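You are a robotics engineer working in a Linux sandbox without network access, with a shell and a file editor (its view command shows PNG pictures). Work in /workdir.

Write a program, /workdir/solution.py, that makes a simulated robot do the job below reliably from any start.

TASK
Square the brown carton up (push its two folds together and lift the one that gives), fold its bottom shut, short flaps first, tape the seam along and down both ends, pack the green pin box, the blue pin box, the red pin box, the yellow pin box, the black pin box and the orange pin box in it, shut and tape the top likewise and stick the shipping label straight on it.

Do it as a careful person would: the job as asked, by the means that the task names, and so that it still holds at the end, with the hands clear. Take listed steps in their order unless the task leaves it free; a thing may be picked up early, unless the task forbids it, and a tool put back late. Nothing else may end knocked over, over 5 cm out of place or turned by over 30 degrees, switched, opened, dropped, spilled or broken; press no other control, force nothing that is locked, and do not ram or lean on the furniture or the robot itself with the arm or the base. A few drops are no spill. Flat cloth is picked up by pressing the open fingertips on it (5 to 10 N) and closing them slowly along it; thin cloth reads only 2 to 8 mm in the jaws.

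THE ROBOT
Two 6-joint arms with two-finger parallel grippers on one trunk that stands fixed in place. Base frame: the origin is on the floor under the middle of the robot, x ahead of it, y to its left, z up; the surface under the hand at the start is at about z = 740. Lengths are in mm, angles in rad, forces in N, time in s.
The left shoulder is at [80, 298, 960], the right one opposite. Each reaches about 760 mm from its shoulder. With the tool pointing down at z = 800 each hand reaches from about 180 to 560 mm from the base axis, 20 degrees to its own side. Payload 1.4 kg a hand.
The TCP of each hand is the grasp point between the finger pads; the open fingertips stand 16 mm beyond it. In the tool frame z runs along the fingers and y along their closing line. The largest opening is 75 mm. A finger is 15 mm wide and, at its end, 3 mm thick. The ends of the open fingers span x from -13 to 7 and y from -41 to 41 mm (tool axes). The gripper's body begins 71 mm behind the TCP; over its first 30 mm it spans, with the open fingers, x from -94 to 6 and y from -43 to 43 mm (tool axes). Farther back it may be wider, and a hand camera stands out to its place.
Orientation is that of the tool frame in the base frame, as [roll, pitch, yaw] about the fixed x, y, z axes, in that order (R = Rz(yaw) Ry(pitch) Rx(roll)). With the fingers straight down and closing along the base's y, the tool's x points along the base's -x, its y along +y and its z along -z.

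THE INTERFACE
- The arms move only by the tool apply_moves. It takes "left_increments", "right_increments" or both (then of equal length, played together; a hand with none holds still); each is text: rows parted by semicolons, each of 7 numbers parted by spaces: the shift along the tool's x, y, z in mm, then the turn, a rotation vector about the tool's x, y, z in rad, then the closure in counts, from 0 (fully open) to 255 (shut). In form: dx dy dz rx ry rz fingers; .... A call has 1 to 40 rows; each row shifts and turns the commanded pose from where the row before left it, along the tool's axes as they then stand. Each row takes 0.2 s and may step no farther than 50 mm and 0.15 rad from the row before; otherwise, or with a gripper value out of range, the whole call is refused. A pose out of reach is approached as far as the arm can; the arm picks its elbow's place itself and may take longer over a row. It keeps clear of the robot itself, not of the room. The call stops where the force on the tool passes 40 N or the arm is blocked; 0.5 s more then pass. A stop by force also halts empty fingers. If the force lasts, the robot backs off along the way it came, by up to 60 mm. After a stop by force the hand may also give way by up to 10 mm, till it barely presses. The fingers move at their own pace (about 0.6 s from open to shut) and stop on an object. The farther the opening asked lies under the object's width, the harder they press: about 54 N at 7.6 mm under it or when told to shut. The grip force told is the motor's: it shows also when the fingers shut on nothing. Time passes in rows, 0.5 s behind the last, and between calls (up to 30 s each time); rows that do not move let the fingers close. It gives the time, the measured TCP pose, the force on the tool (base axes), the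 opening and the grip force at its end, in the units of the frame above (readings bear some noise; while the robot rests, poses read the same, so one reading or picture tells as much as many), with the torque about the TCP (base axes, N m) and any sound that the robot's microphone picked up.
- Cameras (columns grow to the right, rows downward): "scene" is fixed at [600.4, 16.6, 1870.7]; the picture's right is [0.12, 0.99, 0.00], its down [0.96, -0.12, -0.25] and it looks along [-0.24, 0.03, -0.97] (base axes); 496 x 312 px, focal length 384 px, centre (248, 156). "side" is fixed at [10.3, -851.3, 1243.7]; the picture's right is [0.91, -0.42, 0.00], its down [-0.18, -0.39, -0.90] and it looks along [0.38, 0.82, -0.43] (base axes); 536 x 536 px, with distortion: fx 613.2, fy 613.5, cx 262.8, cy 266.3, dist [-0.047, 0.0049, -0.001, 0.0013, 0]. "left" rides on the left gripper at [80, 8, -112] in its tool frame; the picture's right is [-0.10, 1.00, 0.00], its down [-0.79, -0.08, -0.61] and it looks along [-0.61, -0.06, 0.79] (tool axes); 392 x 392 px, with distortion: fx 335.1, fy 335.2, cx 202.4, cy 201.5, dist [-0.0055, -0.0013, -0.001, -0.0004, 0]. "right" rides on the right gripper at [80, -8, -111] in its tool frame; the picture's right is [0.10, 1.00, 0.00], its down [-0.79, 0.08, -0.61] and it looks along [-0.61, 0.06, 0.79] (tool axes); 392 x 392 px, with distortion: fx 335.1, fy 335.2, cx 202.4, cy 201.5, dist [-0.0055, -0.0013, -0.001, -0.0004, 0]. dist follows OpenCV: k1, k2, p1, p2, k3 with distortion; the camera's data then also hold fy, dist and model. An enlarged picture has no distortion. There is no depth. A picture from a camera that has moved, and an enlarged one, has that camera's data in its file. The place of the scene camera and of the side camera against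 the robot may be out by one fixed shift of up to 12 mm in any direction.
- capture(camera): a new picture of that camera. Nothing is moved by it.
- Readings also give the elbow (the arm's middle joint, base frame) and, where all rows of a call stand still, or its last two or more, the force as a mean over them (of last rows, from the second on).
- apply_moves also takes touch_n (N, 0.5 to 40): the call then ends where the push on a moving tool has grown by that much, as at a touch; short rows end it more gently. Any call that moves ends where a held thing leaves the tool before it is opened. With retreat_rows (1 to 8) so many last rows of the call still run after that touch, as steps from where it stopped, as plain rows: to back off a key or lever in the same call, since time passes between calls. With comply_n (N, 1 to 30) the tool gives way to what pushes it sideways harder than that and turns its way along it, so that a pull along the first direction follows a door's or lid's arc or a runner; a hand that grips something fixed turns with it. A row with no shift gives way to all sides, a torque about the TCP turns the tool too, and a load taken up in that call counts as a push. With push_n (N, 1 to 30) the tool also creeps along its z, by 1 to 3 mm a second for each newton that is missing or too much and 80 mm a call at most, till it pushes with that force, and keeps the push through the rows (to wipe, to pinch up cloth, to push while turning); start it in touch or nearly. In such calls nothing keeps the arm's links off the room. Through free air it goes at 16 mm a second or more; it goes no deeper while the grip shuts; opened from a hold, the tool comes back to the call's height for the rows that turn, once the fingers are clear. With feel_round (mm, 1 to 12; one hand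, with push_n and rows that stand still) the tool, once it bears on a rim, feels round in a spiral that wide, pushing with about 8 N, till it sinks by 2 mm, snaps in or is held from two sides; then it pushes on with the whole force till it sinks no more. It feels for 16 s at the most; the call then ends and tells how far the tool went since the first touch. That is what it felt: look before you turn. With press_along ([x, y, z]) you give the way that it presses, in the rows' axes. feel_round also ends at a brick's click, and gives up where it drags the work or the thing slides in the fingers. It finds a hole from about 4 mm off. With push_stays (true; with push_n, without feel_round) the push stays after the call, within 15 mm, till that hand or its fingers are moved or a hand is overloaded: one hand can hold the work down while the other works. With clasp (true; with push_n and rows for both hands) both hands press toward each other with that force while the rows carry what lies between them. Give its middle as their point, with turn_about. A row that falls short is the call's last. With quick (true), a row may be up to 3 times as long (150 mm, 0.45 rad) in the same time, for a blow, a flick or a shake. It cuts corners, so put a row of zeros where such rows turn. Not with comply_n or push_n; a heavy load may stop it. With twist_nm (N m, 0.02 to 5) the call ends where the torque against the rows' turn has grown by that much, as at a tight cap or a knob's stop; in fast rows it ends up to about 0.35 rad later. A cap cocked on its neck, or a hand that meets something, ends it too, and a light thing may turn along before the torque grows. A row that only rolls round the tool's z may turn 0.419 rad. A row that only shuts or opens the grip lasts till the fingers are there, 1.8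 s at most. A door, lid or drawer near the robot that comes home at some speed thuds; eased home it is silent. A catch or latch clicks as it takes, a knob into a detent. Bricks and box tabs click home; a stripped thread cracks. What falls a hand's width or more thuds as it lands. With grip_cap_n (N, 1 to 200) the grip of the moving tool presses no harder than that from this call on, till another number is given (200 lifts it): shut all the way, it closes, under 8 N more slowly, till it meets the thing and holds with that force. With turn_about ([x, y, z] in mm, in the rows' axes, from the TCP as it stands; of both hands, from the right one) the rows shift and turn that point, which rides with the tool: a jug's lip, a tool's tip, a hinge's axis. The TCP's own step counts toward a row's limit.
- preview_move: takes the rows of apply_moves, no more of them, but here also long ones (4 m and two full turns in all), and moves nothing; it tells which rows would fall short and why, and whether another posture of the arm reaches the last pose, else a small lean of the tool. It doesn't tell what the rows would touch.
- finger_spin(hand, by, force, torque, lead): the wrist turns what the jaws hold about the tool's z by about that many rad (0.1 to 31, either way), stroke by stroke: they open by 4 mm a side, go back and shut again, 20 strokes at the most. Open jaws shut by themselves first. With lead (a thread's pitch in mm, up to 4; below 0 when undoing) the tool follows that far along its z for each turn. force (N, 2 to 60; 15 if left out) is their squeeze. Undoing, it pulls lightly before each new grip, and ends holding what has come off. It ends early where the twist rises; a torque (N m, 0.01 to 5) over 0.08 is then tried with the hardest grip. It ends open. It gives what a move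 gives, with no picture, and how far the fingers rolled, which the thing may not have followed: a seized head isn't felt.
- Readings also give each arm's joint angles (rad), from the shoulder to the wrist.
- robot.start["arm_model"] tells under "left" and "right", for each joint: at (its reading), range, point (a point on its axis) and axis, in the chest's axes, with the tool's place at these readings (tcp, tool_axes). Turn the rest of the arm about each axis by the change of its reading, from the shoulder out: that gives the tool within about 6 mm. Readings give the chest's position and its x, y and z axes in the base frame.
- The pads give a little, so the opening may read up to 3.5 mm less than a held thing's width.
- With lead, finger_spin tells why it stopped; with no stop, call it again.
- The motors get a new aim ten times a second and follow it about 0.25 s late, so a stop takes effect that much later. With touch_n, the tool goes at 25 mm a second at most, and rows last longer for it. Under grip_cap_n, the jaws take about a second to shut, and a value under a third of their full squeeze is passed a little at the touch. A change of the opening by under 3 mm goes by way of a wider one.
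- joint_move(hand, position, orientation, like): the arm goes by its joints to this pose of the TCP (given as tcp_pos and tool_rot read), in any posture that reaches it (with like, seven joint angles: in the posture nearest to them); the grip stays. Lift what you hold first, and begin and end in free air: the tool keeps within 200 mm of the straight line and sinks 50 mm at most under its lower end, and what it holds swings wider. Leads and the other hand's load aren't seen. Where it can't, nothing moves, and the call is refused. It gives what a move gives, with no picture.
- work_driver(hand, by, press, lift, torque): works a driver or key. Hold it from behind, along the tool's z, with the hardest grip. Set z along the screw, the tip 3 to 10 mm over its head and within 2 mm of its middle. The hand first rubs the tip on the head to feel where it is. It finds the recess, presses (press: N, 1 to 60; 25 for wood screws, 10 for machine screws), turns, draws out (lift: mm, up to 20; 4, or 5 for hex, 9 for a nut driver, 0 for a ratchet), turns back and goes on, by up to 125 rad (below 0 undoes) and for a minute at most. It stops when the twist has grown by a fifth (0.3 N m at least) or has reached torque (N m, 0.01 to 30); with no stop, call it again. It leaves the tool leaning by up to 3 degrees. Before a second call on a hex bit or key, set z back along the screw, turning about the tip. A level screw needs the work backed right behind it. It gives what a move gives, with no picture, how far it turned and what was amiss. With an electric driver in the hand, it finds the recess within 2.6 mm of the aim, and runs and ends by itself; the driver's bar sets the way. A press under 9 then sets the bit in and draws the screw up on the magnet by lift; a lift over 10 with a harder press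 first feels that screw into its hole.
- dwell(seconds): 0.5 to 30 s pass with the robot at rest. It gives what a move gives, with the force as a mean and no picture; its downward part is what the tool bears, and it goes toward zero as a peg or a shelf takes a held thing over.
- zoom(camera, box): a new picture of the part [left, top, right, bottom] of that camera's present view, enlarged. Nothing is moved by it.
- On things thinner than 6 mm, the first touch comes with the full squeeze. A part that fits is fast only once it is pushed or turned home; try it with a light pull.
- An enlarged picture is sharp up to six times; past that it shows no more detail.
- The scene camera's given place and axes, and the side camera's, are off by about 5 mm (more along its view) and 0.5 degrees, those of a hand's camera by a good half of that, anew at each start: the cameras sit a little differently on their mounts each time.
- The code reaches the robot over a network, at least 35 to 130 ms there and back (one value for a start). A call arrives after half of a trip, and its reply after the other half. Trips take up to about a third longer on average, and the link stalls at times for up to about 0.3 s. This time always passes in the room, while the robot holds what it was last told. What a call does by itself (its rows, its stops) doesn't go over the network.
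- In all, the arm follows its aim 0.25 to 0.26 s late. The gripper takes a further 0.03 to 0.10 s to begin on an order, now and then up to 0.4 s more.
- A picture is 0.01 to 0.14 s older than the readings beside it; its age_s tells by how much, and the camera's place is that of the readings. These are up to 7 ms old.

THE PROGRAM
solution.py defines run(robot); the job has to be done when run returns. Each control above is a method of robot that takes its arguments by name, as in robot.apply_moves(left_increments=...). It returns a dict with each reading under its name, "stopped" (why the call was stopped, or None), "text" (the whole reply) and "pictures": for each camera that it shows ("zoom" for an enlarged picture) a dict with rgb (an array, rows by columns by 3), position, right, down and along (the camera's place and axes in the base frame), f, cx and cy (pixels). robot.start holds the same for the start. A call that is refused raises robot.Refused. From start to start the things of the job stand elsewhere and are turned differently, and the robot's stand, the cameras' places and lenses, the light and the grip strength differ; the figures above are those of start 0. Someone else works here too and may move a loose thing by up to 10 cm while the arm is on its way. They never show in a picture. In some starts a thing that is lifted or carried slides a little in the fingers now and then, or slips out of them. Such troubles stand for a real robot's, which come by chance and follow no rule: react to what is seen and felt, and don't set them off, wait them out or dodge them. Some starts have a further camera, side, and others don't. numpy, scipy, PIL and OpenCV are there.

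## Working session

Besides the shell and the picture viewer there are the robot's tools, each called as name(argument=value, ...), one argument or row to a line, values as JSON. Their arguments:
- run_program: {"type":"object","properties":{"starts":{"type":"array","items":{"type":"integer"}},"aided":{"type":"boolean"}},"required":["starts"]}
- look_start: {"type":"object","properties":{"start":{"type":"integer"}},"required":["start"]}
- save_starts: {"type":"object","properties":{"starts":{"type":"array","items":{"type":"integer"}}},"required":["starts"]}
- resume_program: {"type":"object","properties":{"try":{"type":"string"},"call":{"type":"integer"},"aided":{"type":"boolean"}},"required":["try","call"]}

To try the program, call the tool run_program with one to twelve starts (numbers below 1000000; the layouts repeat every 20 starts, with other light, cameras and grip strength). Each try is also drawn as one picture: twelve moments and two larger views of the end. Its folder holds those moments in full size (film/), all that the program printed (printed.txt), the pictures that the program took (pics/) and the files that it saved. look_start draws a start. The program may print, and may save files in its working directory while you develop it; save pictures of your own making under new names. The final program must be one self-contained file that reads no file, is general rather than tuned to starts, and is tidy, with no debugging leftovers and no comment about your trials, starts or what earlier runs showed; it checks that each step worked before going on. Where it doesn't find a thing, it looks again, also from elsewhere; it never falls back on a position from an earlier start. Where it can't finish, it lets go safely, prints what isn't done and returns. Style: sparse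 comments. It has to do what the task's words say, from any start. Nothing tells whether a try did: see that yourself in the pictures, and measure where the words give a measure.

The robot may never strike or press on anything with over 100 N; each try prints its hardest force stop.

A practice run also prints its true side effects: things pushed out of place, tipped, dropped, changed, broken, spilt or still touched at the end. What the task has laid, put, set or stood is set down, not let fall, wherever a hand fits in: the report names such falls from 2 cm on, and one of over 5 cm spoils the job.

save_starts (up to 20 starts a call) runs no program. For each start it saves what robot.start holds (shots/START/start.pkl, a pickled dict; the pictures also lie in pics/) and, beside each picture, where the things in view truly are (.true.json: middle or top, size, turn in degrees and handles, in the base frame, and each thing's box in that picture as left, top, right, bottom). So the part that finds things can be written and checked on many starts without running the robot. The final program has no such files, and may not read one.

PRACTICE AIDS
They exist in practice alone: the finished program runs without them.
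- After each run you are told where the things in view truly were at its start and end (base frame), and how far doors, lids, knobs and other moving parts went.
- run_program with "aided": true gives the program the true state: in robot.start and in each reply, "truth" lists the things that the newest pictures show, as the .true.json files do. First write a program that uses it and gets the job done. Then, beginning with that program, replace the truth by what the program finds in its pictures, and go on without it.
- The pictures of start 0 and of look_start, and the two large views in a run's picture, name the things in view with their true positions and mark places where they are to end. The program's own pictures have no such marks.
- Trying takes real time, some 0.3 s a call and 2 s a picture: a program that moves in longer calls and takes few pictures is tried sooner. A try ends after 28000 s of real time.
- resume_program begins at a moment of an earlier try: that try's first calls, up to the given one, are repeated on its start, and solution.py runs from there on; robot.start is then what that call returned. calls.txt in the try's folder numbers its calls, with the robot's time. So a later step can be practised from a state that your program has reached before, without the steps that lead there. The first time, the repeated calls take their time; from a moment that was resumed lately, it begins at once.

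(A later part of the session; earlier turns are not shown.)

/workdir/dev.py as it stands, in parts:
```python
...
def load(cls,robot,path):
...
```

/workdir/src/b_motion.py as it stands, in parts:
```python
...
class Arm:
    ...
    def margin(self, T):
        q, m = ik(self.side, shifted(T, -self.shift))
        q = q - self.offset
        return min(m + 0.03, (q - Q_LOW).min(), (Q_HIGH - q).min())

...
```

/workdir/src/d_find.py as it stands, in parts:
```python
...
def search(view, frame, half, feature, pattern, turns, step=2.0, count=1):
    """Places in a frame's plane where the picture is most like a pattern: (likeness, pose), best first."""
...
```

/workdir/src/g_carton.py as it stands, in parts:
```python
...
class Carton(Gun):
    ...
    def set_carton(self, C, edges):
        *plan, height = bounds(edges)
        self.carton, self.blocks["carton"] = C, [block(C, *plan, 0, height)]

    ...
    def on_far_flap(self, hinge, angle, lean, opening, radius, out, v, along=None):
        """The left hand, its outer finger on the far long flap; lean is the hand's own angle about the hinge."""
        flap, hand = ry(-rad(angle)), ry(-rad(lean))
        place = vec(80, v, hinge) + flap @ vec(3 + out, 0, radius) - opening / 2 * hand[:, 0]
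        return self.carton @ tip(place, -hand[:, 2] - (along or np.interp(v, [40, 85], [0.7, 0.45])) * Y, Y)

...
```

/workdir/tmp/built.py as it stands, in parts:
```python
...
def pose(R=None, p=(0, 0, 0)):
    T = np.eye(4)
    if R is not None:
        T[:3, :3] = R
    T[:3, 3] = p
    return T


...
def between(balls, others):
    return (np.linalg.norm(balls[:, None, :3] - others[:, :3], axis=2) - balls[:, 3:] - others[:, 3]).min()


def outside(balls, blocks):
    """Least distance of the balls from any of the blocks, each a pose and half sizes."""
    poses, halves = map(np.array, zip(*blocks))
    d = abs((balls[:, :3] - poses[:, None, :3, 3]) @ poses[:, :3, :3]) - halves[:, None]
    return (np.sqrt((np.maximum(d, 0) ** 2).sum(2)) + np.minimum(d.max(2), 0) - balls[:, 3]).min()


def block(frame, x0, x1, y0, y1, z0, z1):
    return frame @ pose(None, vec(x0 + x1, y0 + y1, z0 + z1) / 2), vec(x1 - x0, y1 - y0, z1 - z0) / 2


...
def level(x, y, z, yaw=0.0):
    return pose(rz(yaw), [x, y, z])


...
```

```bash
cd /workdir && sed -n '/def shut_longs/,$p' src/g_carton.py; cat src/h_tape.py; sed -n '/def on_far_flap/,/def near_flap_hand/p' src/g_carton.py
```

```text
    def shut_longs(self, hinge, v, pinched):
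        """The far flap is bent already; the left hand ends holding both long flaps down.

        The empty carton would slide, so the right hand backs it."""
        L, R, C = self.L, self.R, self.carton[:3, :3]
        empty = hinge == HINGE_INVERTED

        def far(angle, lean, opening, radius=60, out=0.0):
            return self.on_far_flap(hinge, angle, lean, opening, radius, out, v,
                                    np.interp(lean, [10, 58], [0.45, 1.1]) if v > 60 else 0.7)

        if not pinched:
            L.fingers = 255
            self.travel({L: far(15, 10, 0, 66, 20)})
        R.fingers = 255
        near = self.near_flap_hand(hinge, v, empty)
        self.travel({R: near(0, 5, 42, 70) if empty else near(0, 66, 24, 95)})
        if empty:
            self.move({R: [near(0, -8, 20, 45), near(0, -15, -1, 45)]}, step=8, rest=2)
            R.push(C @ vec(2.5, 0, 0))
        L.push(C @ vec(-2.5, 0, -7) * (1 if pinched else 0.5))
        if pinched:
            L.fingers = counts(36)
            self.move({L: [far(60, 52, 18), far(63, 40, 36), far(70, 25, 36)], R: R.aim}, turn=0.12, step=10, rest=1)
            L.fingers = counts(58)
        else:
            self.move({L: [far(a, 10, 0, 64, 3) for a in (15, 35, 55, 70)], R: R.aim}, step=10, rest=1)
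        opening = 58 if pinched else 0
        L.push(-9 * Z)
        R.push()
        self.move({L: [far(80, 10, opening), far(90, -5, opening)], R: R.aim}, turn=0.12, step=10, rest=1)
        self.note("far80", L.where(self.carton))
        need(self.lies_at(L, hinge + 8, 13), "the far flap did not go down")
        L.fingers = 255
        L.push(-15 * Z)
        self.move({L: [far(90, -10, opening / 2, 56, 3), far(90, -15, 0, 54, 3)], R: R.aim}, turn=0.12, step=10, rest=3)
        self.note("far90", L.where(self.carton))
        need(self.lies_at(L, hinge + 4), "the far flap does not lie flat")
        self.move({R: [near(0, 20, 10, 70)] * empty + [near(0, 66, 10, 95)]})
        for a, b, f in ((0, 30, 4), (30, 60, 5), (60, 90, 9)):
            force = ry(rad(b)) @ X * f * (1 if empty else 1.25)
            R.push(C @ force)
            L.push(C @ vec(-0.7 * force[0], 0, -20 if b < 90 else -16))
            self.move({R: [near(t, 66 - t / 15) for t in np.linspace(a, b, 4)], L: L.aim}, step=8, rest=2)
        for f in (14, 18):
            if not self.lies_at(R, hinge, 7):
                R.push(-f * Z)
                self.move({R: R.aim}, rest=3)
        self.note("near90", L.where(self.carton), R.where(self.carton))
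        need(self.lies_at(R, hinge + 2, 10) and R.where(self.carton)[0] > -50, "the near flap does not lie flat")
        L.fingers = counts(50)
        self.move({L: [far(90, lean, opening, 54, 3) for lean, opening in ((-14, 25), (-8, 50), (0, 50))]}, step=8, rest=2)
        R.push()
        self.move({R: shifted(R.aim, C @ vec(-70, -15, 35))})

    def check_shut(self, hinge):
        self.note("shut", self.L.where(self.carton))
        need(self.lies_at(self.L, hinge + 4), "the long flaps do not lie flat")
        self.locate(top_edges(hinge + 3) + [(0, 0, -110, 110, hinge + 3)], busy=self.L, least=0.13)

    def lies_at(self, arm, height, tolerance=8.0):
        return abs(arm.where(self.carton)[2] - height) < tolerance


TAIL, END_LEAN = 52.0, 52.0
ON_WALL, ON_TOP, IN_AIR = vec(0.5, 0, 0.6), vec(0.5, 0.6, 0), vec(0.6, 0.6, 0.6)


class Taping(Carton):
    def gun_on(self, top, s, h, lean):
        """The tool with the gun's roller s along the seam and h over the top, the handle leaning forward."""
        aside, lean = np.interp(lean, [30, END_LEAN], [0, self.aside]), rad(lean)
        nose, back = -unit([aside, math.sin(lean), math.cos(lean)]), Z * math.sin(lean) - Y * math.cos(lean)
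        return self.carton @ pose(np.column_stack([nose, back, np.cross(nose, back)]), [0, s, top + h]) @ self.grasp

    def clear_mast(self):
        """Leans the gun's handle aside where the arm would come too near the robot's mast at the seam's end."""
        R, self.aside = self.R, 0.0
        room = outside(R.balls(R.ik(self.gun_on(self.top, 130, 0, END_LEAN))), [MAST])
        self.aside = np.clip((6 - room) / 200, 0, 0.07)

    def roll(self, s, h, lean, force=(0, 0), free=IN_AIR, **options):
        """Moves the roller, pressing along and up; what it lags by in the free directions is added to the next move."""
        R, C, roller = self.R, self.carton, inv(self.grasp)[:3, 3]
        R.push(C[:3, :3] @ vec(0, *force), roller)
        self.move({R: shifted(self.gun_on(self.top, s, h, lean), C[:3, :3] @ self.lag)}, **{"step": 6, **options})
        place = R.where(C, roller) - self.top * Z
        self.lag = np.clip(self.lag + free * (vec(0, s, h) - place), -14, 14)
        self.note("roll", s, h, place, self.lag, self.heard.count("rip"))
        return place

    def pinning(self, poses):
        """Where the left fingertips can press on the far flap while the gun passes these poses."""
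        L, R = self.L, self.R
        passing = np.vstack([R.balls(R.ik(T)) for T in poses])
        passing[np.arange(len(passing)) % (len(passing) // len(poses)) > 27, 3] -= 30

        def hand(option, up=0.0):
            v, inward, along, turn = option
            return self.carton @ tip([62, v, self.top + up], vec(-inward, -along, -1), rz(rad(turn)) @ Y)

        def worth(option, floor):
            value = min(1.0, min(L.margin(hand(option, up)) for up in (0, 30)) / 0.12)
            if value > floor:
                value = min(value, (between(L.balls(L.ik(hand(option))), passing) - 15) / 45)
            return min(value, self.ease(L, [hand(option, up) for up in (0, 34)], ("arm", "carton"), floor)) if value > floor else value

        option, ease = best_of(itertools.product((20, -20, 55, -60, 90), (0.5, 0.8, 1.1, 1.5, 1.9), (0.4, 0.8, 0, 1.3, -0.3),
                                                 (0, 45, -45, -90, 90)), worth)
        self.note("clasp", option, ease)
        return hand(option), hand(option, 30)

    def pin(self):
        """The left hand makes way for the gun and holds the carton down by its far edge."""
        L = self.L
        L.push()
        self.move({L: shifted(L.aim, self.carton[:3, :3] @ vec(0, 15, 22))}, step=12)
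        L.fingers = 255
        pin, over = self.pinning([self.gun_on(self.top, *e) for e in (
            (-55, 12, 14), (0, 12, 20), (50, 12, 32), (105, 12, END_LEAN), (128, 5, END_LEAN), (128, -TAIL, END_LEAN),
            (133, -TAIL, 36))])
        self.travel({L: over})
        self.move({L: pin}, step=10)
        L.push(-22 * Z)
        self.move({L: pin}, rest=2)

    def start_strip(self):
        """Feels for the top, then lays tape up the right end wall and onto the seam. Corners are passed unloaded."""
        R = self.R
        self.lag = np.zeros(3)
        R.push()
        self.travel({R: self.gun_on(self.top, -100, 70, 12)})
        self.move({R: self.gun_on(self.top, -92, 26, 12)})
        self.settle(R)
        self.roll(-92, 12, 12, (0, -1.5), ON_TOP, step=4, rest=1)
        above = self.roll(-92, 12, 12, (0, -2), ON_TOP, rest=1)[2] - 11.5
        need(abs(above) < 12, "the roller did not meet the flaps")
        self.grasp = shifted(self.grasp, -above * X)
        for s, h in ((-100, 28), (-145, 20), (-145, -TAIL)):
            self.roll(s, h, 12, step=14, free=IN_AIR * (h < 0))
        self.heard = ""
        self.roll(-127, -TAIL, 12, free=ON_WALL)
        self.lag[1] = 0
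        wall = self.roll(-125, -TAIL, 12, (6.5, 0), ON_WALL, rest=3)[1]
        self.carton = shifted(self.carton, (wall + 123.5) * self.carton[:3, 1])
        self.roll(-125, -38, 12, (6.5, 1.5), ON_WALL, step=4)
        self.heard = self.heard.replace("snap", "")
        for h in (-25, -13):
            self.roll(-125, h, 12, (6.5, 1.5), ON_WALL, step=4)
        self.note("wall")
        for s, h, force, free in ((-125, -13, (3, 0.7), ON_WALL), (-125, -13, (0.3, 0), ON_WALL), (-124, 6, (0, 0), ON_WALL),
                                  (-114, 15, (0, 0), IN_AIR), (-104, 15, (0, 0), IN_AIR)):
            self.roll(s, h, 12, force, free)
        self.lag[2] = 0
        self.roll(-104, 12, 12, (0, -2), ON_TOP)
        self.roll(-104, 12, 12, (0, -6.5), ON_TOP, rest=2)
        for s in (-80, -55):
            self.roll(s, 12, 12, (1, -6.5), ON_TOP)
        need("snap" not in self.heard and self.heard.count("rip") > 2, "the tape did not take")

    def end_strip(self):
        """Runs on along the seam and down the left end wall, and tips the blade onto the tape."""
        for s, lean in ((-15, 18), (25, 26), (55, 38), (80, 50), (93, END_LEAN), (103, END_LEAN)):
            self.roll(s, 12, lean, (0.9, -6.5), ON_TOP, step=7)
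        self.note("laid")
        for s, h, force, free in ((103, 12, (0.4, -3), ON_TOP), (103, 12, (0, -0.3), ON_TOP), (120, 12, (0, 0), ON_TOP),
                                  (130, 2, (0, 0), IN_AIR), (130, -10, (0, 0), IN_AIR)):
            self.roll(s, h, END_LEAN, force, free)
        self.lag[1] = 0
        self.roll(127, -10, END_LEAN, (-2, 0), ON_WALL)
        self.roll(127, -10, END_LEAN, (-6.5, 0), ON_WALL, rest=2)
        for h in (-26, -42):
            self.roll(127, h, END_LEAN, (-6.5, -1.3), ON_WALL, step=4)
        whole = "snap" not in self.heard and self.heard.count("rip") > 10
        self.heard = ""
        self.roll(127, -TAIL - 2, END_LEAN, (-6.5, -1.3), ON_WALL, step=4)
        self.note("down")
        for lean in (42, 36, 30):
            if "snap" not in self.heard or lean == 42:
                self.roll(127, -TAIL, lean, (-4, 0), ON_WALL, turn=0.05, rest=2)
        whole &= "snap" in self.heard
        self.roll(138, -TAIL, 36)
        self.roll(150, -10, 22, step=14)
        self.roll(150, 60, 5, step=20)
        self.R.push()
        self.note("ended", whole)
        need(whole, "the tape did not come off in one piece")

    def tape(self, top):
        """The left hand is holding both long flaps down."""
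        L, self.top, self.aside = self.L, top, 0.0
        self.take_gun([self.taping_grasp])
        self.start_strip()
        self.clear_mast()
        self.note("started", self.aside)
        self.pin()
        self.end_strip()
        L.push()
        self.move({L: shifted(L.aim, 30 * Z)})
        self.park(L)

    def seal(self, hinge, v, shape, shut):
        """Shuts the flaps and tapes them; after a mishap it goes on from the flaps that are bent by then."""
        self.bent = self.barred = False

        def step(attempt):
            if attempt:
                self.ready_gun()
            if self.bent:
                self.locate(ajar_edges(hinge), least=0.19)
                if max(np.divide(gap_between(self.carton, self.work_spot), (22, rad(9)))) > 1:
                    self.slide_to(self.work_spot, hinge - 30)
                    self.locate(ajar_edges(hinge), least=0.19)
                self.shut_longs(hinge, v, False)
            else:
                self.draw_to(self.work_spot, shape)
                shut()
            self.check_shut(hinge)
            self.tape(hinge + 3)

        self.persist(step, 7)
        self.put_gun_down()

    def seal_bottom(self):
        self.seal(HINGE_INVERTED, 40, CREASED, self.shut_bottom)

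    def seal_top(self):
        self.seal(HINGE_UPRIGHT, 85, UPRIGHT_OPEN, self.shut_top)
    def on_far_flap(self, hinge, angle, lean, opening, radius, out, v, along=None):
        """The left hand, its outer finger on the far long flap; lean is the hand's own angle about the hinge."""
        flap, hand = ry(-rad(angle)), ry(-rad(lean))
        place = vec(80, v, hinge) + flap @ vec(3 + out, 0, radius) - opening / 2 * hand[:, 0]
        return self.carton @ tip(place, -hand[:, 2] - (along or np.interp(v, [40, 85], [0.7, 0.45])) * Y, Y)

    def near_flap_hand(self, hinge, v, backing):
```

```bash
cd /workdir && grep -n "CHECKPOINT" runs/067_start129/log.txt | head -20; grep -n "CHECKPOINT" runs/067_start124/log.txt | head -20; awk '/CHECKPOINT.*fold_bottom_shorts/{f=1} f{print; n++} n>45{exit}' runs/067_start129/log.txt | cut -c1-230; cat stub_all.py
```

```text
1:CHECKPOINT calibrate call 32 t 42.9
5:CHECKPOINT park_gun call 63 t 99.3
6:CHECKPOINT clear_work_spot call 63 t 99.3
19:CHECKPOINT square call 110 t 190.3
24:CHECKPOINT stand_inverted call 128 t 220.0
34:CHECKPOINT fold_bottom_shorts call 155 t 264.7
97:CHECKPOINT shut340 call 340 t 598.1
149:CHECKPOINT seal_bottom call 419 t 719.5
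175:CHECKPOINT stand_upright call 484 t 821.4
215:CHECKPOINT pack call 665 t 1085.9
243:CHECKPOINT shut759 call 759 t 1238.0
297:CHECKPOINT seal_top call 839 t 1358.9
313:CHECKPOINT ready_label call 870 t 1409.7
323:CHECKPOINT stick_label call 911 t 1480.3
327:CHECKPOINT return_gun call 941 t 1529.8
1:CHECKPOINT calibrate call 32 t 41.4
4:CHECKPOINT park_gun call 52 t 75.1
5:CHECKPOINT clear_work_spot call 52 t 75.1
18:CHECKPOINT square call 97 t 160.1
23:CHECKPOINT stand_inverted call 114 t 188.5
33:CHECKPOINT fold_bottom_shorts call 139 t 231.3
63:CHECKPOINT shut233 call 233 t 406.6
115:CHECKPOINT seal_bottom call 304 t 525.5
141:CHECKPOINT stand_upright call 367 t 634.3
206:CHECKPOINT pack call 656 t 1055.7
246:CHECKPOINT shut796 call 796 t 1290.0
297:CHECKPOINT seal_top call 870 t 1412.2
305:CHECKPOINT ready_label call 885 t 1440.5
315:CHECKPOINT stick_label call 931 t 1517.9
318:CHECKPOINT return_gun call 947 t 1539.7
CHECKPOINT fold_bottom_shorts call 155 t 264.7
265s #156 locate 0 (0.36) 0.00 <328,-40,740|0.7> from <328,-40,740|0.6> C[241, -44, 869] yaw-89 tilt90 gun[494, -435, 769] yaw74 tilt0 rbf=95
265s #156 clasp (81.50,0,50) 0.90 
276s #161 drawing 2.50 
288s #168 locate 0 (0.34) 0.00 <336,-152,740|25.3> from <339,-158,740|26.6> C[258, -190, 869] yaw-64 tilt90 gun[494, -435, 769] yaw74 tilt0 rbf=95 rightW=88
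298s #174 pinch 2.50 
302s #175 far55 
302s #175 clasp (40,0.70,90) 0.76 
312s #180 far80 [9.1 42.4 180.2] C[256, -187, 869] yaw-63 tilt90 backW=92 lbf=95 leftW=88 rbf=95
314s #181 far90 [31.3 44.2 180.9] 
325s #188 near90 [54.0 41.3 177.4] [-56.1 -77.6 128.5] C[290, -184, 869] yaw-58 tilt91 backW=92 lbf=95 leftW=88 rbf=95
325s #190 failed the near flap does not lie flat C[290, -184, 869] yaw-58 tilt91 backW=92 lbf=95 leftW=88 rbf=95 rightW=88 box[315, 465, 755]t0 box[385, 287, 755]t0 box[436, 457, 755]t0 box[298, 385, 755]t0 box[250, 300, 755]t0 bo
338s #198 locate 0 (0.33) 0.00 <334,-134,740|30.9> from <336,-152,740|25.3> C[262, -178, 869] yaw-59 tilt90 bbf=53 gun[494, -435, 769] yaw74 tilt0 rbf=94
338s #198 clasp (60,35,0) 1.00 
338s #198 clasp (60,35,0) 1.00 
338s #198 clasp (60,35,0) 1.00 
338s #198 clasp (60,35,0) 1.00 
351s #203 clasped [1.3 113.5 0.2] [1.5 -113.0 -2.7] 
355s #208 carried [3.8 118.6 -2.3] [3.6 -106.8 -3.5] C[267, -191, 869] yaw-62 tilt90 bbf=53 lbf=94 leftW=88 rbf=94
363s #212 locate 0 (0.38) 0.00 <339,-152,740|26.7> from <339,-158,740|26.6> C[265, -192, 869] yaw-63 tilt90 bbf=53 gun[494, -435, 769] yaw74 tilt0 rbf=94
370s #213 clasp (40,0.70,90) 0.76 
381s #218 far80 [22.7 47.5 181.3] C[270, -191, 869] yaw-62 tilt90 backW=92 lbf=94 leftW=88 rbf=94
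382s #219 far90 [24.7 48.8 179.6] 
394s #226 near90 [46.0 46.0 177.6] [-55.4 -76.2 126.3] C[299, -186, 869] yaw-58 tilt91 backW=92 fbf=3 ftf=-4 lbf=94 leftW=88 rbf=94
394s #228 failed the near flap does not lie flat C[299, -186, 869] yaw-58 tilt91 backW=92 fbf=3 lbf=94 leftW=88 rbf=94 rightW=88 box[315, 465, 755]t0 box[385, 287, 755]t0 box[436, 457, 755]t0 box[298, 385, 755]t0 box[250, 300, 755
406s #236 locate 0 (0.33) 0.00 <338,-136,740|26.1> from <339,-152,740|26.7> C[265, -174, 869] yaw-63 tilt90 bbf=53 gun[494, -435, 769] yaw74 tilt0 rbf=94
406s #236 clasp (60,35,0) 1.00 
406s #236 clasp (60,35,0) 1.00 
406s #236 clasp (60,35,0) 1.00 
406s #236 clasp (60,35,0) 1.00 
418s #240 clasped [3.9 112.2 0.9] [2.7 -114.1 -3.2] 
422s #245 carried [11.7 116.6 -2.5] [1.7 -108.3 -3.3] C[270, -189, 869] yaw-63 tilt90 bbf=53 lbf=94 leftW=88 rbf=94
430s #249 locate 0 (0.34) 0.00 <341,-153,740|26.6> from <339,-158,740|26.6> C[268, -191, 869] yaw-63 tilt90 bbf=53 gun[494, -435, 769] yaw74 tilt0 rbf=94
437s #250 clasp (40,0.70,90) 0.76 
447s #255 far80 [23.2 48.3 181.0] C[272, -191, 869] yaw-62 tilt90 backW=92 lbf=94 leftW=88 rbf=94
449s #256 far90 [24.9 49.7 179.6] 
461s #263 near90 [43.0 47.2 177.1] [-56.4 -79.0 126.0] C[300, -189, 869] yaw-58 tilt91 backW=92 lbf=94 leftW=88 rbf=94
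461s #265 failed the near flap does not lie flat C[300, -189, 869] yaw-58 tilt91 backW=92 lbf=94 leftW=88 rbf=94 rightW=88 box[315, 465, 755]t0 box[385, 287, 755]t0 box[436, 457, 755]t0 box[298, 385, 755]t0 box[250, 300, 755]t0 bo
473s #273 locate 0 (0.32) 0.00 <347,-136,740|30.9> from <341,-153,740|26.6> C[277, -181, 869] yaw-59 tilt90 bbf=53 gun[494, -435, 769] yaw74 tilt0 rbf=94
473s #273 clasp (60,35,0) 1.00 
473s #273 clasp (60,35,0) 1.00 
473s #273 clasp (60,35,0) 1.00 
473s #273 clasp (60,35,0) 1.00 
486s #278 clasped [3.2 113.1 2.9] [-0.7 -112.8 -4.1] 
490s #283 carried [8.4 118.3 1.0] [2.8 -106.7 -2.8] C[270, -189, 869] yaw-63 tilt90 bbf=53 lbf=94 leftW=88 rbf=94
499s #287 locate 0 (0.35) 0.00 <342,-152,740|26.3> from <339,-158,740|26.6> C[267, -191, 869] yaw-64 tilt90 bbf=53 gun[494, -435, 769] yaw74 tilt0 rbf=94
exec(open('/workdir/dev.py').read())
ALL=['calibrate','park_gun','clear_work_spot','square','stand_inverted','fold_bottom_shorts','seal_bottom','stand_upright','pack','seal_top','ready_label','stick_label','return_gun']
def run(robot):
    stages(robot,Labelling,ALL,pics=('ended','wiped'),truths=('carried','near90','gripped','put','far80'),quiet=('way',),cks=('shut',))
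```

```bash
cd /workdir && cat > tmp/near.py <<'E'
import glob,re
rows=[]
for f in sorted(glob.glob('runs/0[4-6]*/log.txt')):
    opt=loc=None
    for l in open(f):
        m=re.search(r'clasp \((\d+),([\d.]+),(-?\d+)\) (-?[\d.]+)',l)
        if m and m.group(1) in('55','47','40','33') and '.' in m.group(2): opt=m.groups()
        m=re.search(r'locate .*?<(\d+),(-?\d+),\d+\|(-?[\d.]+)>',l)
        if m: loc=m.groups()
        m=re.search(r'near90 \[(.*?)\] \[(.*?)\]',l)
        if m:
            L=[float(x) for x in m.group(1).split()];R=[float(x) for x in m.group(2).split()]
            if L[2]>150: rows.append((opt,loc,f.split('/')[1],L,R))
rows.sort(key=lambda r:(r[0] or ('',))[:3]+((r[1] or ('',))[0],))
for r in rows:
    if r[1] and int(r[1][0])<365: print(r[0],r[1],r[2],r[3][0],r[4])
E
python3 tmp/near.py
```

```text
('40', '0.70', '90', '0.71') ('333', '-154', '23.6') 067_start124 49.1 [-55.4, -77.7, 129.6]
('40', '0.70', '90', '0.76') ('336', '-152', '25.3') 067_start129 54.0 [-56.1, -77.6, 128.5]
('40', '0.70', '90', '0.75') ('338', '-153', '25.0') 058_start24 38.3 [-28.4, -58.5, 180.6]
('40', '0.70', '90', '0.76') ('339', '-152', '26.7') 067_start129 46.0 [-55.4, -76.2, 126.3]
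('40', '0.70', '90', '0.76') ('341', '-155', '25.0') 067_start124 50.0 [-57.3, -74.8, 132.2]
('40', '0.70', '90', '0.76') ('341', '-153', '26.6') 067_start129 43.0 [-56.4, -79.0, 126.0]
('40', '0.70', '90', '0.76') ('342', '-153', '24.1') 058_start29 43.7 [-46.2, -65.2, 155.3]
('40', '0.70', '90', '0.76') ('342', '-148', '26.4') 067_start122 26.5 [-27.5, -58.9, 180.3]
('40', '0.70', '90', '0.76') ('342', '-152', '26.3') 067_start129 43.8 [-56.7, -77.7, 128.3]
('40', '0.70', '90', '0.76') ('343', '-145', '26.1') 058_start22 35.6 [-29.6, -60.3, 183.1]
('47', '0.35', '-45', '0.79') ('345', '-143', '29.1') 067_start124 40.2 [-20.6, -59.5, 183.3]
('47', '0.70', '90', '0.79') ('327', '-166', '31.3') 050_start9 26.4 [-23.2, -60.7, 182.1]
('47', '0.70', '90', '0.57') ('328', '-170', '30.1') 053_start4 27.0 [-24.4, -63.9, 182.0]
('47', '0.70', '90', '0.69') ('329', '-149', '27.2') 062_start44 29.4 [-24.2, -63.7, 180.6]
('47', '0.70', '90', '0.74') ('333', '-156', '26.7') 065_start84 28.4 [-24.7, -58.9, 182.2]
('47', '0.70', '90', '0.77') ('334', '-159', '27.0') 065_start109 22.3 [-21.7, -61.7, 182.9]
('47', '0.70', '90', '0.79') ('335', '-153', '27.6') 062_start44 30.1 [-25.6, -59.6, 180.9]
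('47', '0.70', '90', '0.71') ('335', '-150', '27.8') 063_start89 15.7 [-56.2, -75.9, 121.5]
('47', '0.70', '90', '0.79') ('336', '-156', '28.1') 059_start44 26.3 [-24.8, -58.9, 181.2]
('47', '0.70', '90', '0.71') ('336', '-150', '27.6') 064_start89 25.8 [-25.2, -58.9, 181.7]
('47', '0.70', '90', '0.79') ('342', '-147', '28.4') 062_start62 26.6 [-25.2, -60.7, 180.9]
('47', '0.70', '90', '0.79') ('343', '-146', '28.9') 063_start62 27.6 [-26.1, -58.3, 179.7]
('47', '0.70', '90', '0.79') ('343', '-154', '27.5') 067_start129 37.0 [-24.3, -59.6, 183.1]
('47', '0.70', '90', '0.79') ('347', '-142', '27.9') 058_start26 30.2 [-26.2, -60.3, 180.1]
('47', '0.70', '90', '0.79') ('347', '-144', '30.2') 059_start42 25.1 [-24.6, -60.4, 180.2]
('47', '0.70', '90', '0.79') ('347', '-144', '27.7') 067_start130 24.5 [-21.9, -60.4, 182.1]
('47', '0.70', '90', '0.79') ('348', '-144', '27.8') 058_start30 22.8 [-26.0, -60.9, 180.8]
('47', '0.70', '90', '0.79') ('348', '-143', '29.8') 059_start50 36.8 [-26.8, -58.5, 182.4]
('47', '0.70', '90', '0.79') ('348', '-142', '30.8') 065_start86 24.7 [-25.2, -60.0, 180.4]
('47', '0.70', '90', '0.79') ('349', '-141', '29.5') 063_start66 24.3 [-24.3, -61.0, 180.8]
('47', '0.70', '90', '0.76') ('350', '-141', '27.4') 067_start126 29.2 [-25.5, -59.7, 181.1]
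('47', '0.70', '90', '0.79') ('351', '-148', '30.9') 059_start46 33.3 [-26.4, -61.1, 180.2]
('47', '0.70', '90', '0.79') ('351', '-140', '30.9') 065_start90 22.4 [-22.7, -58.9, 180.9]
('47', '0.70', '90', '0.79') ('352', '-140', '31.5') 063_start70 29.8 [-24.3, -60.1, 181.3]
('47', '0.70', '90', '0.79') ('354', '-137', '30.7') 063_start95 27.1 [-26.4, -58.8, 180.4]
('47', '0.70', '90', '0.79') ('355', '-137', '30.9') 062_start55 26.8 [-24.6, -61.1, 180.1]
('47', '0.70', '90', '0.79') ('357', '-134', '28.6') 067_start135 27.7 [-27.1, -58.4, 181.8]
('55', '0.70', '-45', '0.91') ('337', '-156', '33.0') 065_start84 13.1 [-21.8, -62.6, 183.6]
('55', '0.70', '-45', '0.86') ('355', '-159', '30.0') 058_start29 26.8 [-23.3, -59.9, 184.1]
('55', '0.70', '45', '0.91') ('359', '-126', '33.4') 065_start94 29.4 [-24.6, -60.5, 179.8]
('55', '0.70', '45', '0.91') ('359', '-126', '30.5') 067_start134 21.7 [-24.8, -58.8, 179.1]
('55', '0.70', '45', '0.85') ('360', '-134', '33.9') 059_start54 21.8 [-24.4, -62.5, 181.2]
('55', '0.70', '90', '0.80') ('346', '-143', '34.3') 053_start15 29.4 [-21.7, -62.4, 181.0]
('55', '0.70', '90', '0.82') ('348', '-148', '33.8') 048_start6 29.9 [-22.5, -63.6, 181.1]
('55', '0.70', '90', '0.82') ('348', '-148', '35.1') 050_start10 29.7 [-23.5, -60.7, 183.0]
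```

```bash
cd /workdir && cat dev.py | head -120; sed -n '/def ease/,/def /p' src/b_motion.py; sed -n '/def draw_to/,/def tip_up/p' src/g_carton.py
```

```text
# development harness: exec'd by the experiment solution.py
import glob as _g, pickle, time, os, sys, traceback
for _f in sorted(_g.glob('/workdir/src/*.py')): exec(compile(open(_f).read(),_f,'exec'))
from PIL import Image
np.set_printoptions(precision=1,suppress=True,linewidth=200)
_log=open('log.txt','a') if '/runs/' in os.getcwd() else sys.stdout
def log(*a):
    print(*a,file=_log,flush=True)
class Counting:
    def __init__(s,robot,n=0):
        s.r=robot;s.n=n;s.start=robot.start;s.Refused=robot.Refused;s.t=robot.start.get('t',0);s.truth={};s.pics=0;s.note(robot.start)
    def note(s,r):
        s.last=r.get('truth') or []
        for t in s.last: s.truth[t['name']+(str([round(v/60) for v in t['centre']]) if t['name']=='pin box' else '')]=t
    def __getattr__(s,k):
        f=getattr(s.r,k)
        def g(**kw):
            s.n+=1
            r=f(**kw)
            s.t=r.get('t',s.t)
            if 'truth' in r: s.note(r)
            if r.get('stopped'): log('   STOP',s.n,r['stopped'][:70],r.get('left_force'),r.get('right_force'))
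            h=[l for l in r['text'].split('\n') if l.startswith('heard') and set(l[7:].split(', '))!={'rip'}]
            if h: log('   SOUND',s.n,h)
            if 'short by' in r.get('text',''): log('   TEXT',s.n,[l for l in r['text'].split('\n') if 'short by' in l][0][:200])
            return r
        return g
def plain(v):
    if isinstance(v,View): return ('VIEW',{**v.__dict__,'blurred':{},'flutes':None})
    if isinstance(v,list): return [plain(x) for x in v]
    if isinstance(v,dict): return {k:plain(x) for k,x in v.items()}
    return v
def unplain(v):
    if isinstance(v,tuple) and len(v)==2 and isinstance(v[0],str) and v[0]=='VIEW':
        o=View.__new__(View);o.__dict__.update(v[1],blurred={},flutes=None);return o
    if isinstance(v,list): return [unplain(x) for x in v]
    if isinstance(v,dict): return {k:unplain(x) for k,x in v.items()}
    return v
def save(j,name):
    d=plain({k:v for k,v in j.__dict__.items() if k not in('robot','L','R','reply')})
    pickle.dump((j.robot.n,d,j.L.__dict__,j.R.__dict__,j.robot.truth),open(f'ck_{name}.pkl','wb'));log('CHECKPOINT',name,'call',j.robot.n,'t',j.robot.t)
def load(cls,robot,path):
    n,d,l,r,truth=pickle.load(open('/workdir/runs/'+path+'.pkl','rb'))
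    j=cls.__new__(cls);j.carried=None;j.lid_seen=True;j.crowded=False;j.taping_grasp=gun_grasp(20,1);j.__dict__.update(unplain(d))
    if robot is not None: j.robot=Counting(robot,n);j.reply=robot.start;j.robot.truth=truth
    else: j.truth=truth
    j.L=Arm.__new__(Arm);j.L.__dict__.update(l);j.R=Arm.__new__(Arm);j.R.__dict__.update(r)
    if 'table' not in d:
        for a in (j.L,j.R): j.scene.hide(a.balls(a.home))
        j.table=find_table(j.scene,j.leaflet)
    return j
_k=[0]
def keep(rgb,name):
    _k[0]+=1;Image.fromarray(rgb).save(f's{_k[0]:02d}_{name}.png')
def shot(j,name,centre,size=250,cam='side'):
    if cam not in j.cams: cam='scene'
    p=j.cams[cam];c=at(inv(camera_pose(p)),centre);u=p['f']*c[:2]/c[2]+[p['cx'],p['cy']];h=p['f']*size/c[2]
    H,W=p['shape'][:2];hx=h*W/H
    r=j.robot.zoom(camera=cam,box=[int(max(0,u[0]-hx)),int(max(0,u[1]-h)),int(min(W,u[0]+hx)),int(min(H,u[1]+h))])
    keep(r['pictures']['zoom']['rgb'],name+'_'+cam);return r.get('truth')
def cams_of(robot): return {c:{**{k:v for k,v in p.items() if k!='rgb'},'shape':p['rgb'].shape} for c,p in robot.start['pictures'].items()}
def state(j,tag='',arms=None):
    log(tag,'n',j.robot.n,*[f"| {a.name[0]} now {a.now[:3,3]} aim-now {a.aim[:3,3]-a.now[:3,3]} dr {deg(rotvec(a.aim[:3,:3]@a.now[:3,:3].T))} F {a.force} gap {a.gap}" for a in arms or (j.L,j.R)])
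def brief(T):
    s=[]
    for t in T or []:
        n=t['name'].replace('brown carton','C')
        if 'now' in t and (abs(t['now'])<3 or abs(t['now']-90)<(2 if 'wall' in n else 4)): continue
        if 'now' in t: s.append(f"{''.join(w[0] for w in n.split()[1:])}={t['now']:.0f}" if 'wall' not in n else f"{n.split()[1]}W={t['now']:.0f}")
        elif n in('C','red tape gun'): s.append(f"{n[-3:]}{[int(v) for v in t['centre']]} yaw{t['yaw']:.0f} tilt{t['tilt']}")
    return ' '.join(sorted(s))
def fresh(robot,cls):
    j=cls(Counting(robot));j.cams=cams_of(robot);return j
def tget(T,name):
    return next((t for t in T or [] if t['name']==name or t['name']=='brown carton '+name),None)
def mg(arm,Ts): return np.round([arm.margin(T) for T in Ts],2).tolist()
def look2(j,n,c,size=220):
    T=shot(j,n,vec(*c),size);T2=j.robot.capture(camera='scene').get('truth') or [];T=list({t['name']:t for t in (T or [])+T2}.values());log(n,brief(T));return T
class Fake:
    def __init__(s,k): s.start=pickle.load(open(f'/workdir/shots/{k}/start.pkl','rb'))
def lay(cls,k):
    j=cls(Fake(k));j.__dict__.update(pickle.load(open(f'/workdir/tmp/lay{k}.pkl','rb')));return j
def plot(j,extra=(),title='',sc=.3):
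    im=np.full((int(800*sc),int(1400*sc),3),255,np.uint8)
    px=lambda P:np.int32(np.c_[(750-P[:,1])*sc*1.0-10,(820-P[:,0])*sc])
    def draw(b,c):
        T,h=b;P=at(T,np.array([[sx*h[0],sy*h[1],0] for sx,sy in((1,1),(1,-1),(-1,-1),(-1,1))]));cv2.polylines(im,[px(P)],True,c,1,cv2.LINE_AA)
    draw(block(j.table,-345,135,-570,570,0,0),(180,150,100));draw(PLATFORM,(128,128,128))
    for n,bs in j.blocks.items():
        if n not in('table','wall'):
            for b in bs[n=='leaflet':]: draw(b,(0,0,0))
    for bs,c in extra:
        for b in bs: draw(b,c)
    cv2.putText(im,title,(3,12),0,.4,(0,0,200),1,cv2.LINE_AA);return Image.fromarray(im)
def fmt(v):
    if isinstance(v,np.ndarray) and v.shape==(4,4): return f'<{v[0,3]:.0f},{v[1,3]:.0f},{v[2,3]:.0f}|{deg(yaw_of(v)):.1f}>'
    if isinstance(v,np.ndarray): return '['+' '.join(f'{x:.1f}' for x in v.ravel())+']'
    if isinstance(v,(float,np.floating)): return f'{v:.2f}'
    if isinstance(v,(tuple,list)): return '('+','.join(map(fmt,v))+')'
    return str(v)
def drawn(view,edges,C):
    im=view.rgb.copy()
    for x0,x1,y0,y1,z,*_ in edges:
        p=(view.pixels(at(C,[[x0,y0,z],[x1,y1,z]]))*8).astype(int)
        for a in p: cv2.circle(im,tuple(map(int,a)),16,(0,0,255),-1,cv2.LINE_AA,3)
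    return im
def devcls(cls,pics=(),truths=(),quiet=(),cks=()):
    class Dev(cls):
        def note(s,tag,*a):
            extra=''
            if tag=='tumbled':
                pickle.dump((plain(a[-1]),a[0],a[3],s.robot.last),open(f't_{s.robot.n}.pkl','wb'));a=a[:-1]
                extra=' '.join(f"box{[int(v) for v in t['centre']]}t{t['tilt']}y{t['yaw']:.0f}" for t in s.robot.last if t['name']=='pin box' and np.linalg.norm(np.subtract(t['centre'][:2],a[3][:2]))<60)
            elif a and isinstance(a[-1],list) and isinstance(a[-2],View):
                pickle.dump((plain(a[-2]),a[-1],a[-3],s.carton,s.robot.last),open(f'v_{s.robot.n}.pkl','wb'))
                if tag in pics or '*' in pics: keep(drawn(a[-2],a[-1],a[-3]),tag)
                if tag=='locate' and max(a[1])<.3 and a[0]==0: keep(drawn(a[-2],a[-1],a[-3]),tag)
                a=a[:-2]+('from',s.carton);extra=brief(s.robot.last)
            elif a and isinstance(a[-1],View):
                pickle.dump((plain(a[-1]),s.L.__dict__,s.R.__dict__,getattr(s,'grasp',None),s.boxes,s.robot.last),open(f'h_{tag}_{s.robot.n}.pkl','wb'));a=a[:-1]
    def ease(self, arm, poses, ignore=("arm",), floor=-math.inf):
        """1 where all poses are well within reach and clear, below 0 where one isn't; gives up under floor."""
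        ease = min(1.0, min(arm.margin(T) for T in poses) / 0.3)
        for T in poses:
            if ease <= floor:
                break
            ease = min(ease, self.room(arm, arm.ik(T), ignore) / 20)
        return ease

    def route(self, arm, goal, ignore=()):
def eased(arm, first, poses, rows=5):
    """Spreads a change of trim or load over the first rows."""
    jump = ik(arm.side, arm.cmd)[0] - ik(arm.side, first)[0]
    rows = min(rows, len(poses))
    return [fk(arm.side, ik(arm.side, T)[0] + jump * (1 - (i + 1) / rows)) if i + 1 < rows else T
            for i, T in enumerate(poses)]


def refined(plans):
    def draw_to(self, goal, shape, slack=1):
        """Slides the open carton over the table by one of its long flaps."""
        def step(attempt):
            self.locate(shape)
            for k in range(3):
                far, turn = gap_between(self.carton, goal)
                if far < slack * (7 + 3 * k) and turn < slack * rad(3 + k):
                    return
                self.draw(goal, shape[0][4])
                self.locate(shape)

        self.persist(step)

    def draw(self, goal, rim):
        L = self.L
        path = [blend(self.carton, goal, s) for s in np.linspace(0, 1, 5)]

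        def pinching(option, C, up=0.0):
            u, v, lean = option
            return C @ tip([u, v, rim - 22 + up], rx(-rad(lean)) @ -Z, Y)

        def worth(option, floor):
            poses = [pinching(option, C, up) for C, up in [(path[0], 42), (path[-1], 60)] + [(C, 0) for C in path]]
            cost = option[1] / 400 + 0.4 * (option[0] < 0) + 0.1 * (option[2] > 40)
            return self.ease(L, poses, ("arm", "carton"), floor + cost) - cost

        option, ease = best_of(itertools.product((81.5, -81.5), (0, 40, 80), (35, 20, 50)), worth)
        self.note("clasp", option, ease)
        L.fingers = counts(40)
        self.travel({L: pinching(option, path[0], 42)})
        self.settle(L)
        self.move({L: pinching(option, path[0])}, step=15)
        self.grip(L, 0)
        self.note("drawing", L.gap)
        need(self.holds(L, 3, 2), "the fingers missed the flap")
        self.move({L: [pinching(option, C) for C in path]}, step=14, turn=0.07, rest=2)
        self.settle(L, tries=2)
        self.grip(L, 40)
        self.move({L: pinching(option, goal, 60)})
        self.carton = goal

    def tip_up(self):
```

```bash
cd /workdir && cat > tmp/nf.py <<'E'
exec(open('/workdir/dev.py').read())
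j=load(Labelling,None,'067_start129/ck_fold_bottom_shorts')
R=j.R;hinge=HINGE_INVERTED;v=40
for loc in [(333,-154,23.6),(336,-152,25.3),(341,-153,26.6),(336,-156,28.1),(337,-156,33)]:
    j.set_carton(level(loc[0],loc[1],TABLE,rad(loc[2])),CREASED)
    j.L.now=j.L.aim=j.on_far_flap(hinge,58,58,3,60,0,v,.7)
    j.L.q=j.L.ik(j.L.now)
    R.fingers=255
    places = [(0, -8, 20, 45), (0, -15, 0, 45), (0, 20, 10, 70)]
    def hand(option, angle, radius, out=0.0, back=100):
        lean, along, roll = option
        place = vec(-80, v - back, hinge) + ry(rad(angle)) @ vec(-6 - out, 0, radius)
        way = vec(math.tan(rad(lean - angle / 9)), along, -1)
        return j.carton @ tip(place, way, -X) @ pose(rz(rad(roll)))
    out=[]
    for o in itertools.product((55,51,47,40),(0.7,0.35,1.1,1.6),(0,-45,45,-90,90)):
        poses=[hand(o,*p) for p in places+[(0,66,10,95),(45,63),(90,60)]]
        m=min(R.margin(T) for T in poses)/.3
        room=min(j.room(R,R.ik(T),('arm','carton')) for T in poses)/20
        flap=[block(j.carton,-83,-80,-110,110,hinge,hinge+80)]
        balls=R.balls(R.ik(poses[1]))
        f=.5+outside(balls[15:22],flap)/10; b=between(balls,j.L.balls(j.L.q))/30
        cost=abs(np.subtract(o,(55,.7,0)))@[.004,.2,.002]
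        out.append((round(min(1,m,room,f,b)-cost,2),o,np.round([m,room,f,b],2).tolist(),np.round(R.ik(poses[3]),2).tolist()))
    out.sort(reverse=True)
    print(loc)
    for x in out[:7]: print('  ',x)
E
python3 tmp/nf.py; grep -n "def tip" -A8 src/*.py | head -30
```

```text
src/a_kin.py:138:def tip(point, z, x, back=16.0):
src/a_kin.py-139-    """Tool pose with the fingertips at a point."""
src/a_kin.py-140-    R = axes(z, x)
src/a_kin.py-141-    return pose(R, np.asarray(point, float) - back * R[:, 2])
src/a_kin.py-142-
src/a_kin.py-143-
src/a_kin.py-144-HAND = np.array([[-68, 0, -90, 44], [-20, 0, -90, 44], [-44, 0, -135, 40], [-32, 0, -52, 26], [-12, 0, -20, 14],
src/a_kin.py-145-                 [40, 0, -110, 10], [87, 0, -120, 20]], float)
src/a_kin.py-146-# The hand as the robot itself keeps it clear of its body.
--
src/g_carton.py:350:    def tip_up(self):
src/g_carton.py-351-        """Pinches the near flap of the top wall and tips the open tube onto its far end."""
src/g_carton.py-352-        C, spot = self.carton, self.standing_spot
src/g_carton.py-353-
src/g_carton.py-354-        def tilted(angle, up=22.0):
src/g_carton.py-355-            a, F = rad(angle), blend(C, shifted(spot, 8 * Y), angle / 90)
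src/g_carton.py-356-            F[0, 3] = np.interp(angle, [0, 12, 45, 90], [C[0, 3], max(C[0, 3], 335), max(spot[0, 3], 340), spot[0, 3]])
src/g_carton.py-357-            return F @ pose(ry(a), (128 * math.sin(a) + 82 * math.cos(a) + up) * Z) @ pose(None, -82 * Z)
src/g_carton.py-358-Traceback (most recent call last):
  File "/workdir/tmp/nf.py", line 6, in <module>
    j.L.now=j.L.aim=j.on_far_flap(hinge,58,58,3,60,0,v,.7)
    ^^^^^^^
AttributeError: property 'now' of 'Arm' object has no setter
```

```bash
cd /workdir && sed -i 's/    j.L.now=j.L.aim=\(.*\)/    j.L.aim=\1/; s/j.L.q=j.L.ik(j.L.now)/j.L.q=j.L.ik(j.L.aim)/' tmp/nf.py && python3 tmp/nf.py; sed -n 144,185p src/a_kin.py
```

```text
HAND = np.array([[-68, 0, -90, 44], [-20, 0, -90, 44], [-44, 0, -135, 40], [-32, 0, -52, 26], [-12, 0, -20, 14],
                 [40, 0, -110, 10], [87, 0, -120, 20]], float)
# The hand as the robot itself keeps it clear of its body.
HULL = np.array([[-52, 0, -72, 43], [-25, 0, -84, 40], [-43, 0, -139, 31], [-89, 0, -113, 11], [81, 0, -121, 19]]
                + [[x, s * y, z, r] for s in (-1, 1)
                   for x, y, z, r in ((-1, 35, 9, 10), (-18, 26, -32, 32), (-80, 47, -62, 19), (-8, 43, -56, 23))], float)
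LINKS = np.vstack([np.linspace(*np.eye(6)[[a, a + 1]], n) for a, n in ((0, 7), (2, 5))] + [[0, 0, 0, 0.4, 0.6, 0], np.eye(6)[4:]])


def body(side, q, opening=0.0, load=None):
    """The arm as balls (x, y, z, radius), the hand and its load last."""
    T, points, ways = chain(side, q)
    knee = points[2] + rz(side * q[0]) @ ry(q[1] + q[2] - math.pi / 2) @ vec(60, 0, 60)
    motor = points[4] - 58 * side * ways[4]
    links = LINKS @ np.c_[[points[1], points[2], knee, points[3], points[4], motor], [40, 40, 36, 38, 40, 34]]
    fingers = [[x, s * (opening / 2 + y), z, r] for s in (-1, 1)
               for x, y, z, r in ((-2, 2, 10, 6), (-10, 4, -25, 12), (-80, 10, -62, 19))]
    hand = np.vstack([HAND, fingers] + ([] if load is None else [load]))
    return np.vstack([links, placed(T, hand)])


def between(balls, others):
    return (np.linalg.norm(balls[:, None, :3] - others[:, :3], axis=2) - balls[:, 3:] - others[:, 3]).min()


def outside(balls, blocks):
    """Least distance of the balls from any of the blocks, each a pose and half sizes."""
    poses, halves = map(np.array, zip(*blocks))
    d = abs((balls[:, :3] - poses[:, None, :3, 3]) @ poses[:, :3, :3]) - halves[:, None]
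    return (np.sqrt((np.maximum(d, 0) ** 2).sum(2)) + np.minimum(d.max(2), 0) - balls[:, 3]).min()


def block(frame, x0, x1, y0, y1, z0, z1):
    return frame @ pose(None, vec(x0 + x1, y0 + y1, z0 + z1) / 2), vec(x1 - x0, y1 - y0, z1 - z0) / 2


def placed(T, balls):
    return np.c_[at(T, balls[:, :3]), balls[:, 3]]


def level(x, y, z, yaw=0.0):
    return pose(rz(yaw), [x, y, z])Traceback (most recent call last):
  File "/workdir/tmp/nf.py", line 6, in <module>
    j.L.aim=j.on_far_flap(hinge,58,58,3,60,0,v,.7)
    ^^^^^^^
AttributeError: property 'aim' of 'Arm' object has no setter
```

```bash
cd /workdir && sed -n 1,140p src/b_motion.py
```

```text
PLAY = rad([0.17, 0.06, 0.03, 0.03, 0.06, 0.08])
FLEX = vec(0.04, 0.04, 0.05, 0.055, 0.055, 0.03)
PLATFORM = (pose(None, [0, 0, 825]), vec(161, 428, 31))
MAST = (pose(None, [-22, 0, 1200]), vec(32, 32, 330))
TIP = vec(0, 0, 16)
PARK = vec(-0.9, -0.45, 1.85, 1.1, 1.57, 0)


class Failed(Exception):
    pass


def need(condition, trouble):
    if not condition:
        raise Failed(trouble)


def succeeds(step, *arguments):
    try:
        step(*arguments)
        return True
    except Failed:
        return False


class Arm:
    """One arm. Poses handed in and out are true ones; the motors' frame differs by the joint offsets."""

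    def __init__(self, name, start):
        self.name, self.side = name, 1 if name == "right" else -1
        self.offset, self.bias, self.way = np.zeros((3, 6))
        self.shift = np.zeros(3)
        self.fingers, self.loads, self.held = 0, {}, None
        self.q = None
        self.take(start)
        self.cmd, self.last, self.lost, self.home = self.read.copy(), None, True, self.q
        self.nominal_mount = self.mount = inv(self.read) @ camera_pose(start["pictures"][name])

    def take(self, reply):
        n = self.name
        self.read = pose(Rotation.from_euler("xyz", reply[n + "_tool_rot"]).as_matrix(), reply[n + "_tcp_pos"])
        q = np.array(reply[n + "_joint angles"])[[0, 1, 3, 4, 5, 6]]
        if self.q is not None:
            self.way = np.clip(self.way + (q - self.q) / 0.003, -1, 1)
        self.q = q
        self.force = np.array(reply.get(n + "_mean force", reply[n + "_force"]), float)
        self.gap, self.squeeze = reply[n + "_finger_gap"], reply[n + "_gripper_force"]

    def fk(self, q):
        return shifted(fk(self.side, q), self.shift)

    def ik(self, T):
        return ik(self.side, shifted(T, -self.shift))[0]

    @property
    def strain(self):
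        return ik(self.side, self.cmd)[0] - self.q

    @property
    def links(self):
        """Joint angles beyond the gears' play and give, without the offsets."""
        return self.q - PLAY * self.way - FLEX * self.strain

    @property
    def now(self):
        return self.fk(self.links + self.offset)

    @property
    def aim(self):
        return self.last if self.last is not None else self.now

    def give(self, q):
        """How far the joints yield to the loads: each a force that the hand exerts, and its point in the tool."""
        if not self.loads:
            return np.zeros(6)
        T, points, ways = chain(self.side, q)
        torque = sum((np.cross(at(T, p) - points, f) * ways).sum(1) for f, p in self.loads.values())
        return torque / STIFFNESS * (1 + FLEX)

    def motor(self, T):
        q = self.ik(T)
        q = q - self.offset + self.bias + self.give(q)
        return fk(self.side, np.clip(q, Q_LOW + 0.004, Q_HIGH - 0.004))

    def margin(self, T):
        q, m = ik(self.side, shifted(T, -self.shift))
        q = q - self.offset
        return min(m + 0.03, (q - Q_LOW).min(), (Q_HIGH - q).min())

    def push(self, force=None, point=TIP):
        """Sets the force that the next moves are to exert."""
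        self.loads.pop("push", None)
        if force is not None:
            self.loads["push"] = np.asarray(force, float), point

    def where(self, frame, point=TIP):
        return at(inv(frame) @ self.now, point)

    def balls(self, q=None):
        q = self.q + self.offset if q is None else q
        return body(self.side, q, 75 * (1 - self.fingers / 255), self.held) + np.r_[self.shift, 0]

    def own_room(self, q):
        """How far the arm is, at these motor angles, from where the robot refuses to go nearer to itself."""
        links, hull = body(self.side, q)[:15], placed(fk(self.side, q), HULL)
        return min(outside(np.vstack([links[4:], hull]), [PLATFORM]), between(hull, links[:5]) - 6)


def camera_pose(picture):
    R = np.array([picture["right"], picture["down"], picture["along"]], float).T
    return pose(Rotation.from_matrix(R).as_matrix(), picture["position"])


def counts(opening):
    return int(round(min(255, max(0, 255 * (1 - opening / 75)))))


class Motion:
    def __init__(self, robot):
        self.robot = robot
        self.L, self.R = Arm("left", robot.start), Arm("right", robot.start)
        self.reply, self.heard = robot.start, ""
        self.blocks = {"table": [block(pose(), 0, 1000, -1000, 1000, TABLE - 100, TABLE)],
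                       "leaflet": [block(pose(ry(0.42), [560, 0, 850]), -25, 25, -330, 330, -200, 200)]}

    def took(self, reply):
        self.reply = reply
        self.L.take(reply)
        self.R.take(reply)
        self.heard += "".join(line for line in reply["text"].splitlines() if line.startswith("heard"))

    def other(self, arm):
        return self.L if arm is self.R else self.R

    def play(self, plans, **options):
        """Sends motor poses, a row each. Returns why it stopped, or None."""
        total = len(next(iter(plans.values())))
        for first in range(0, total, 40):
```

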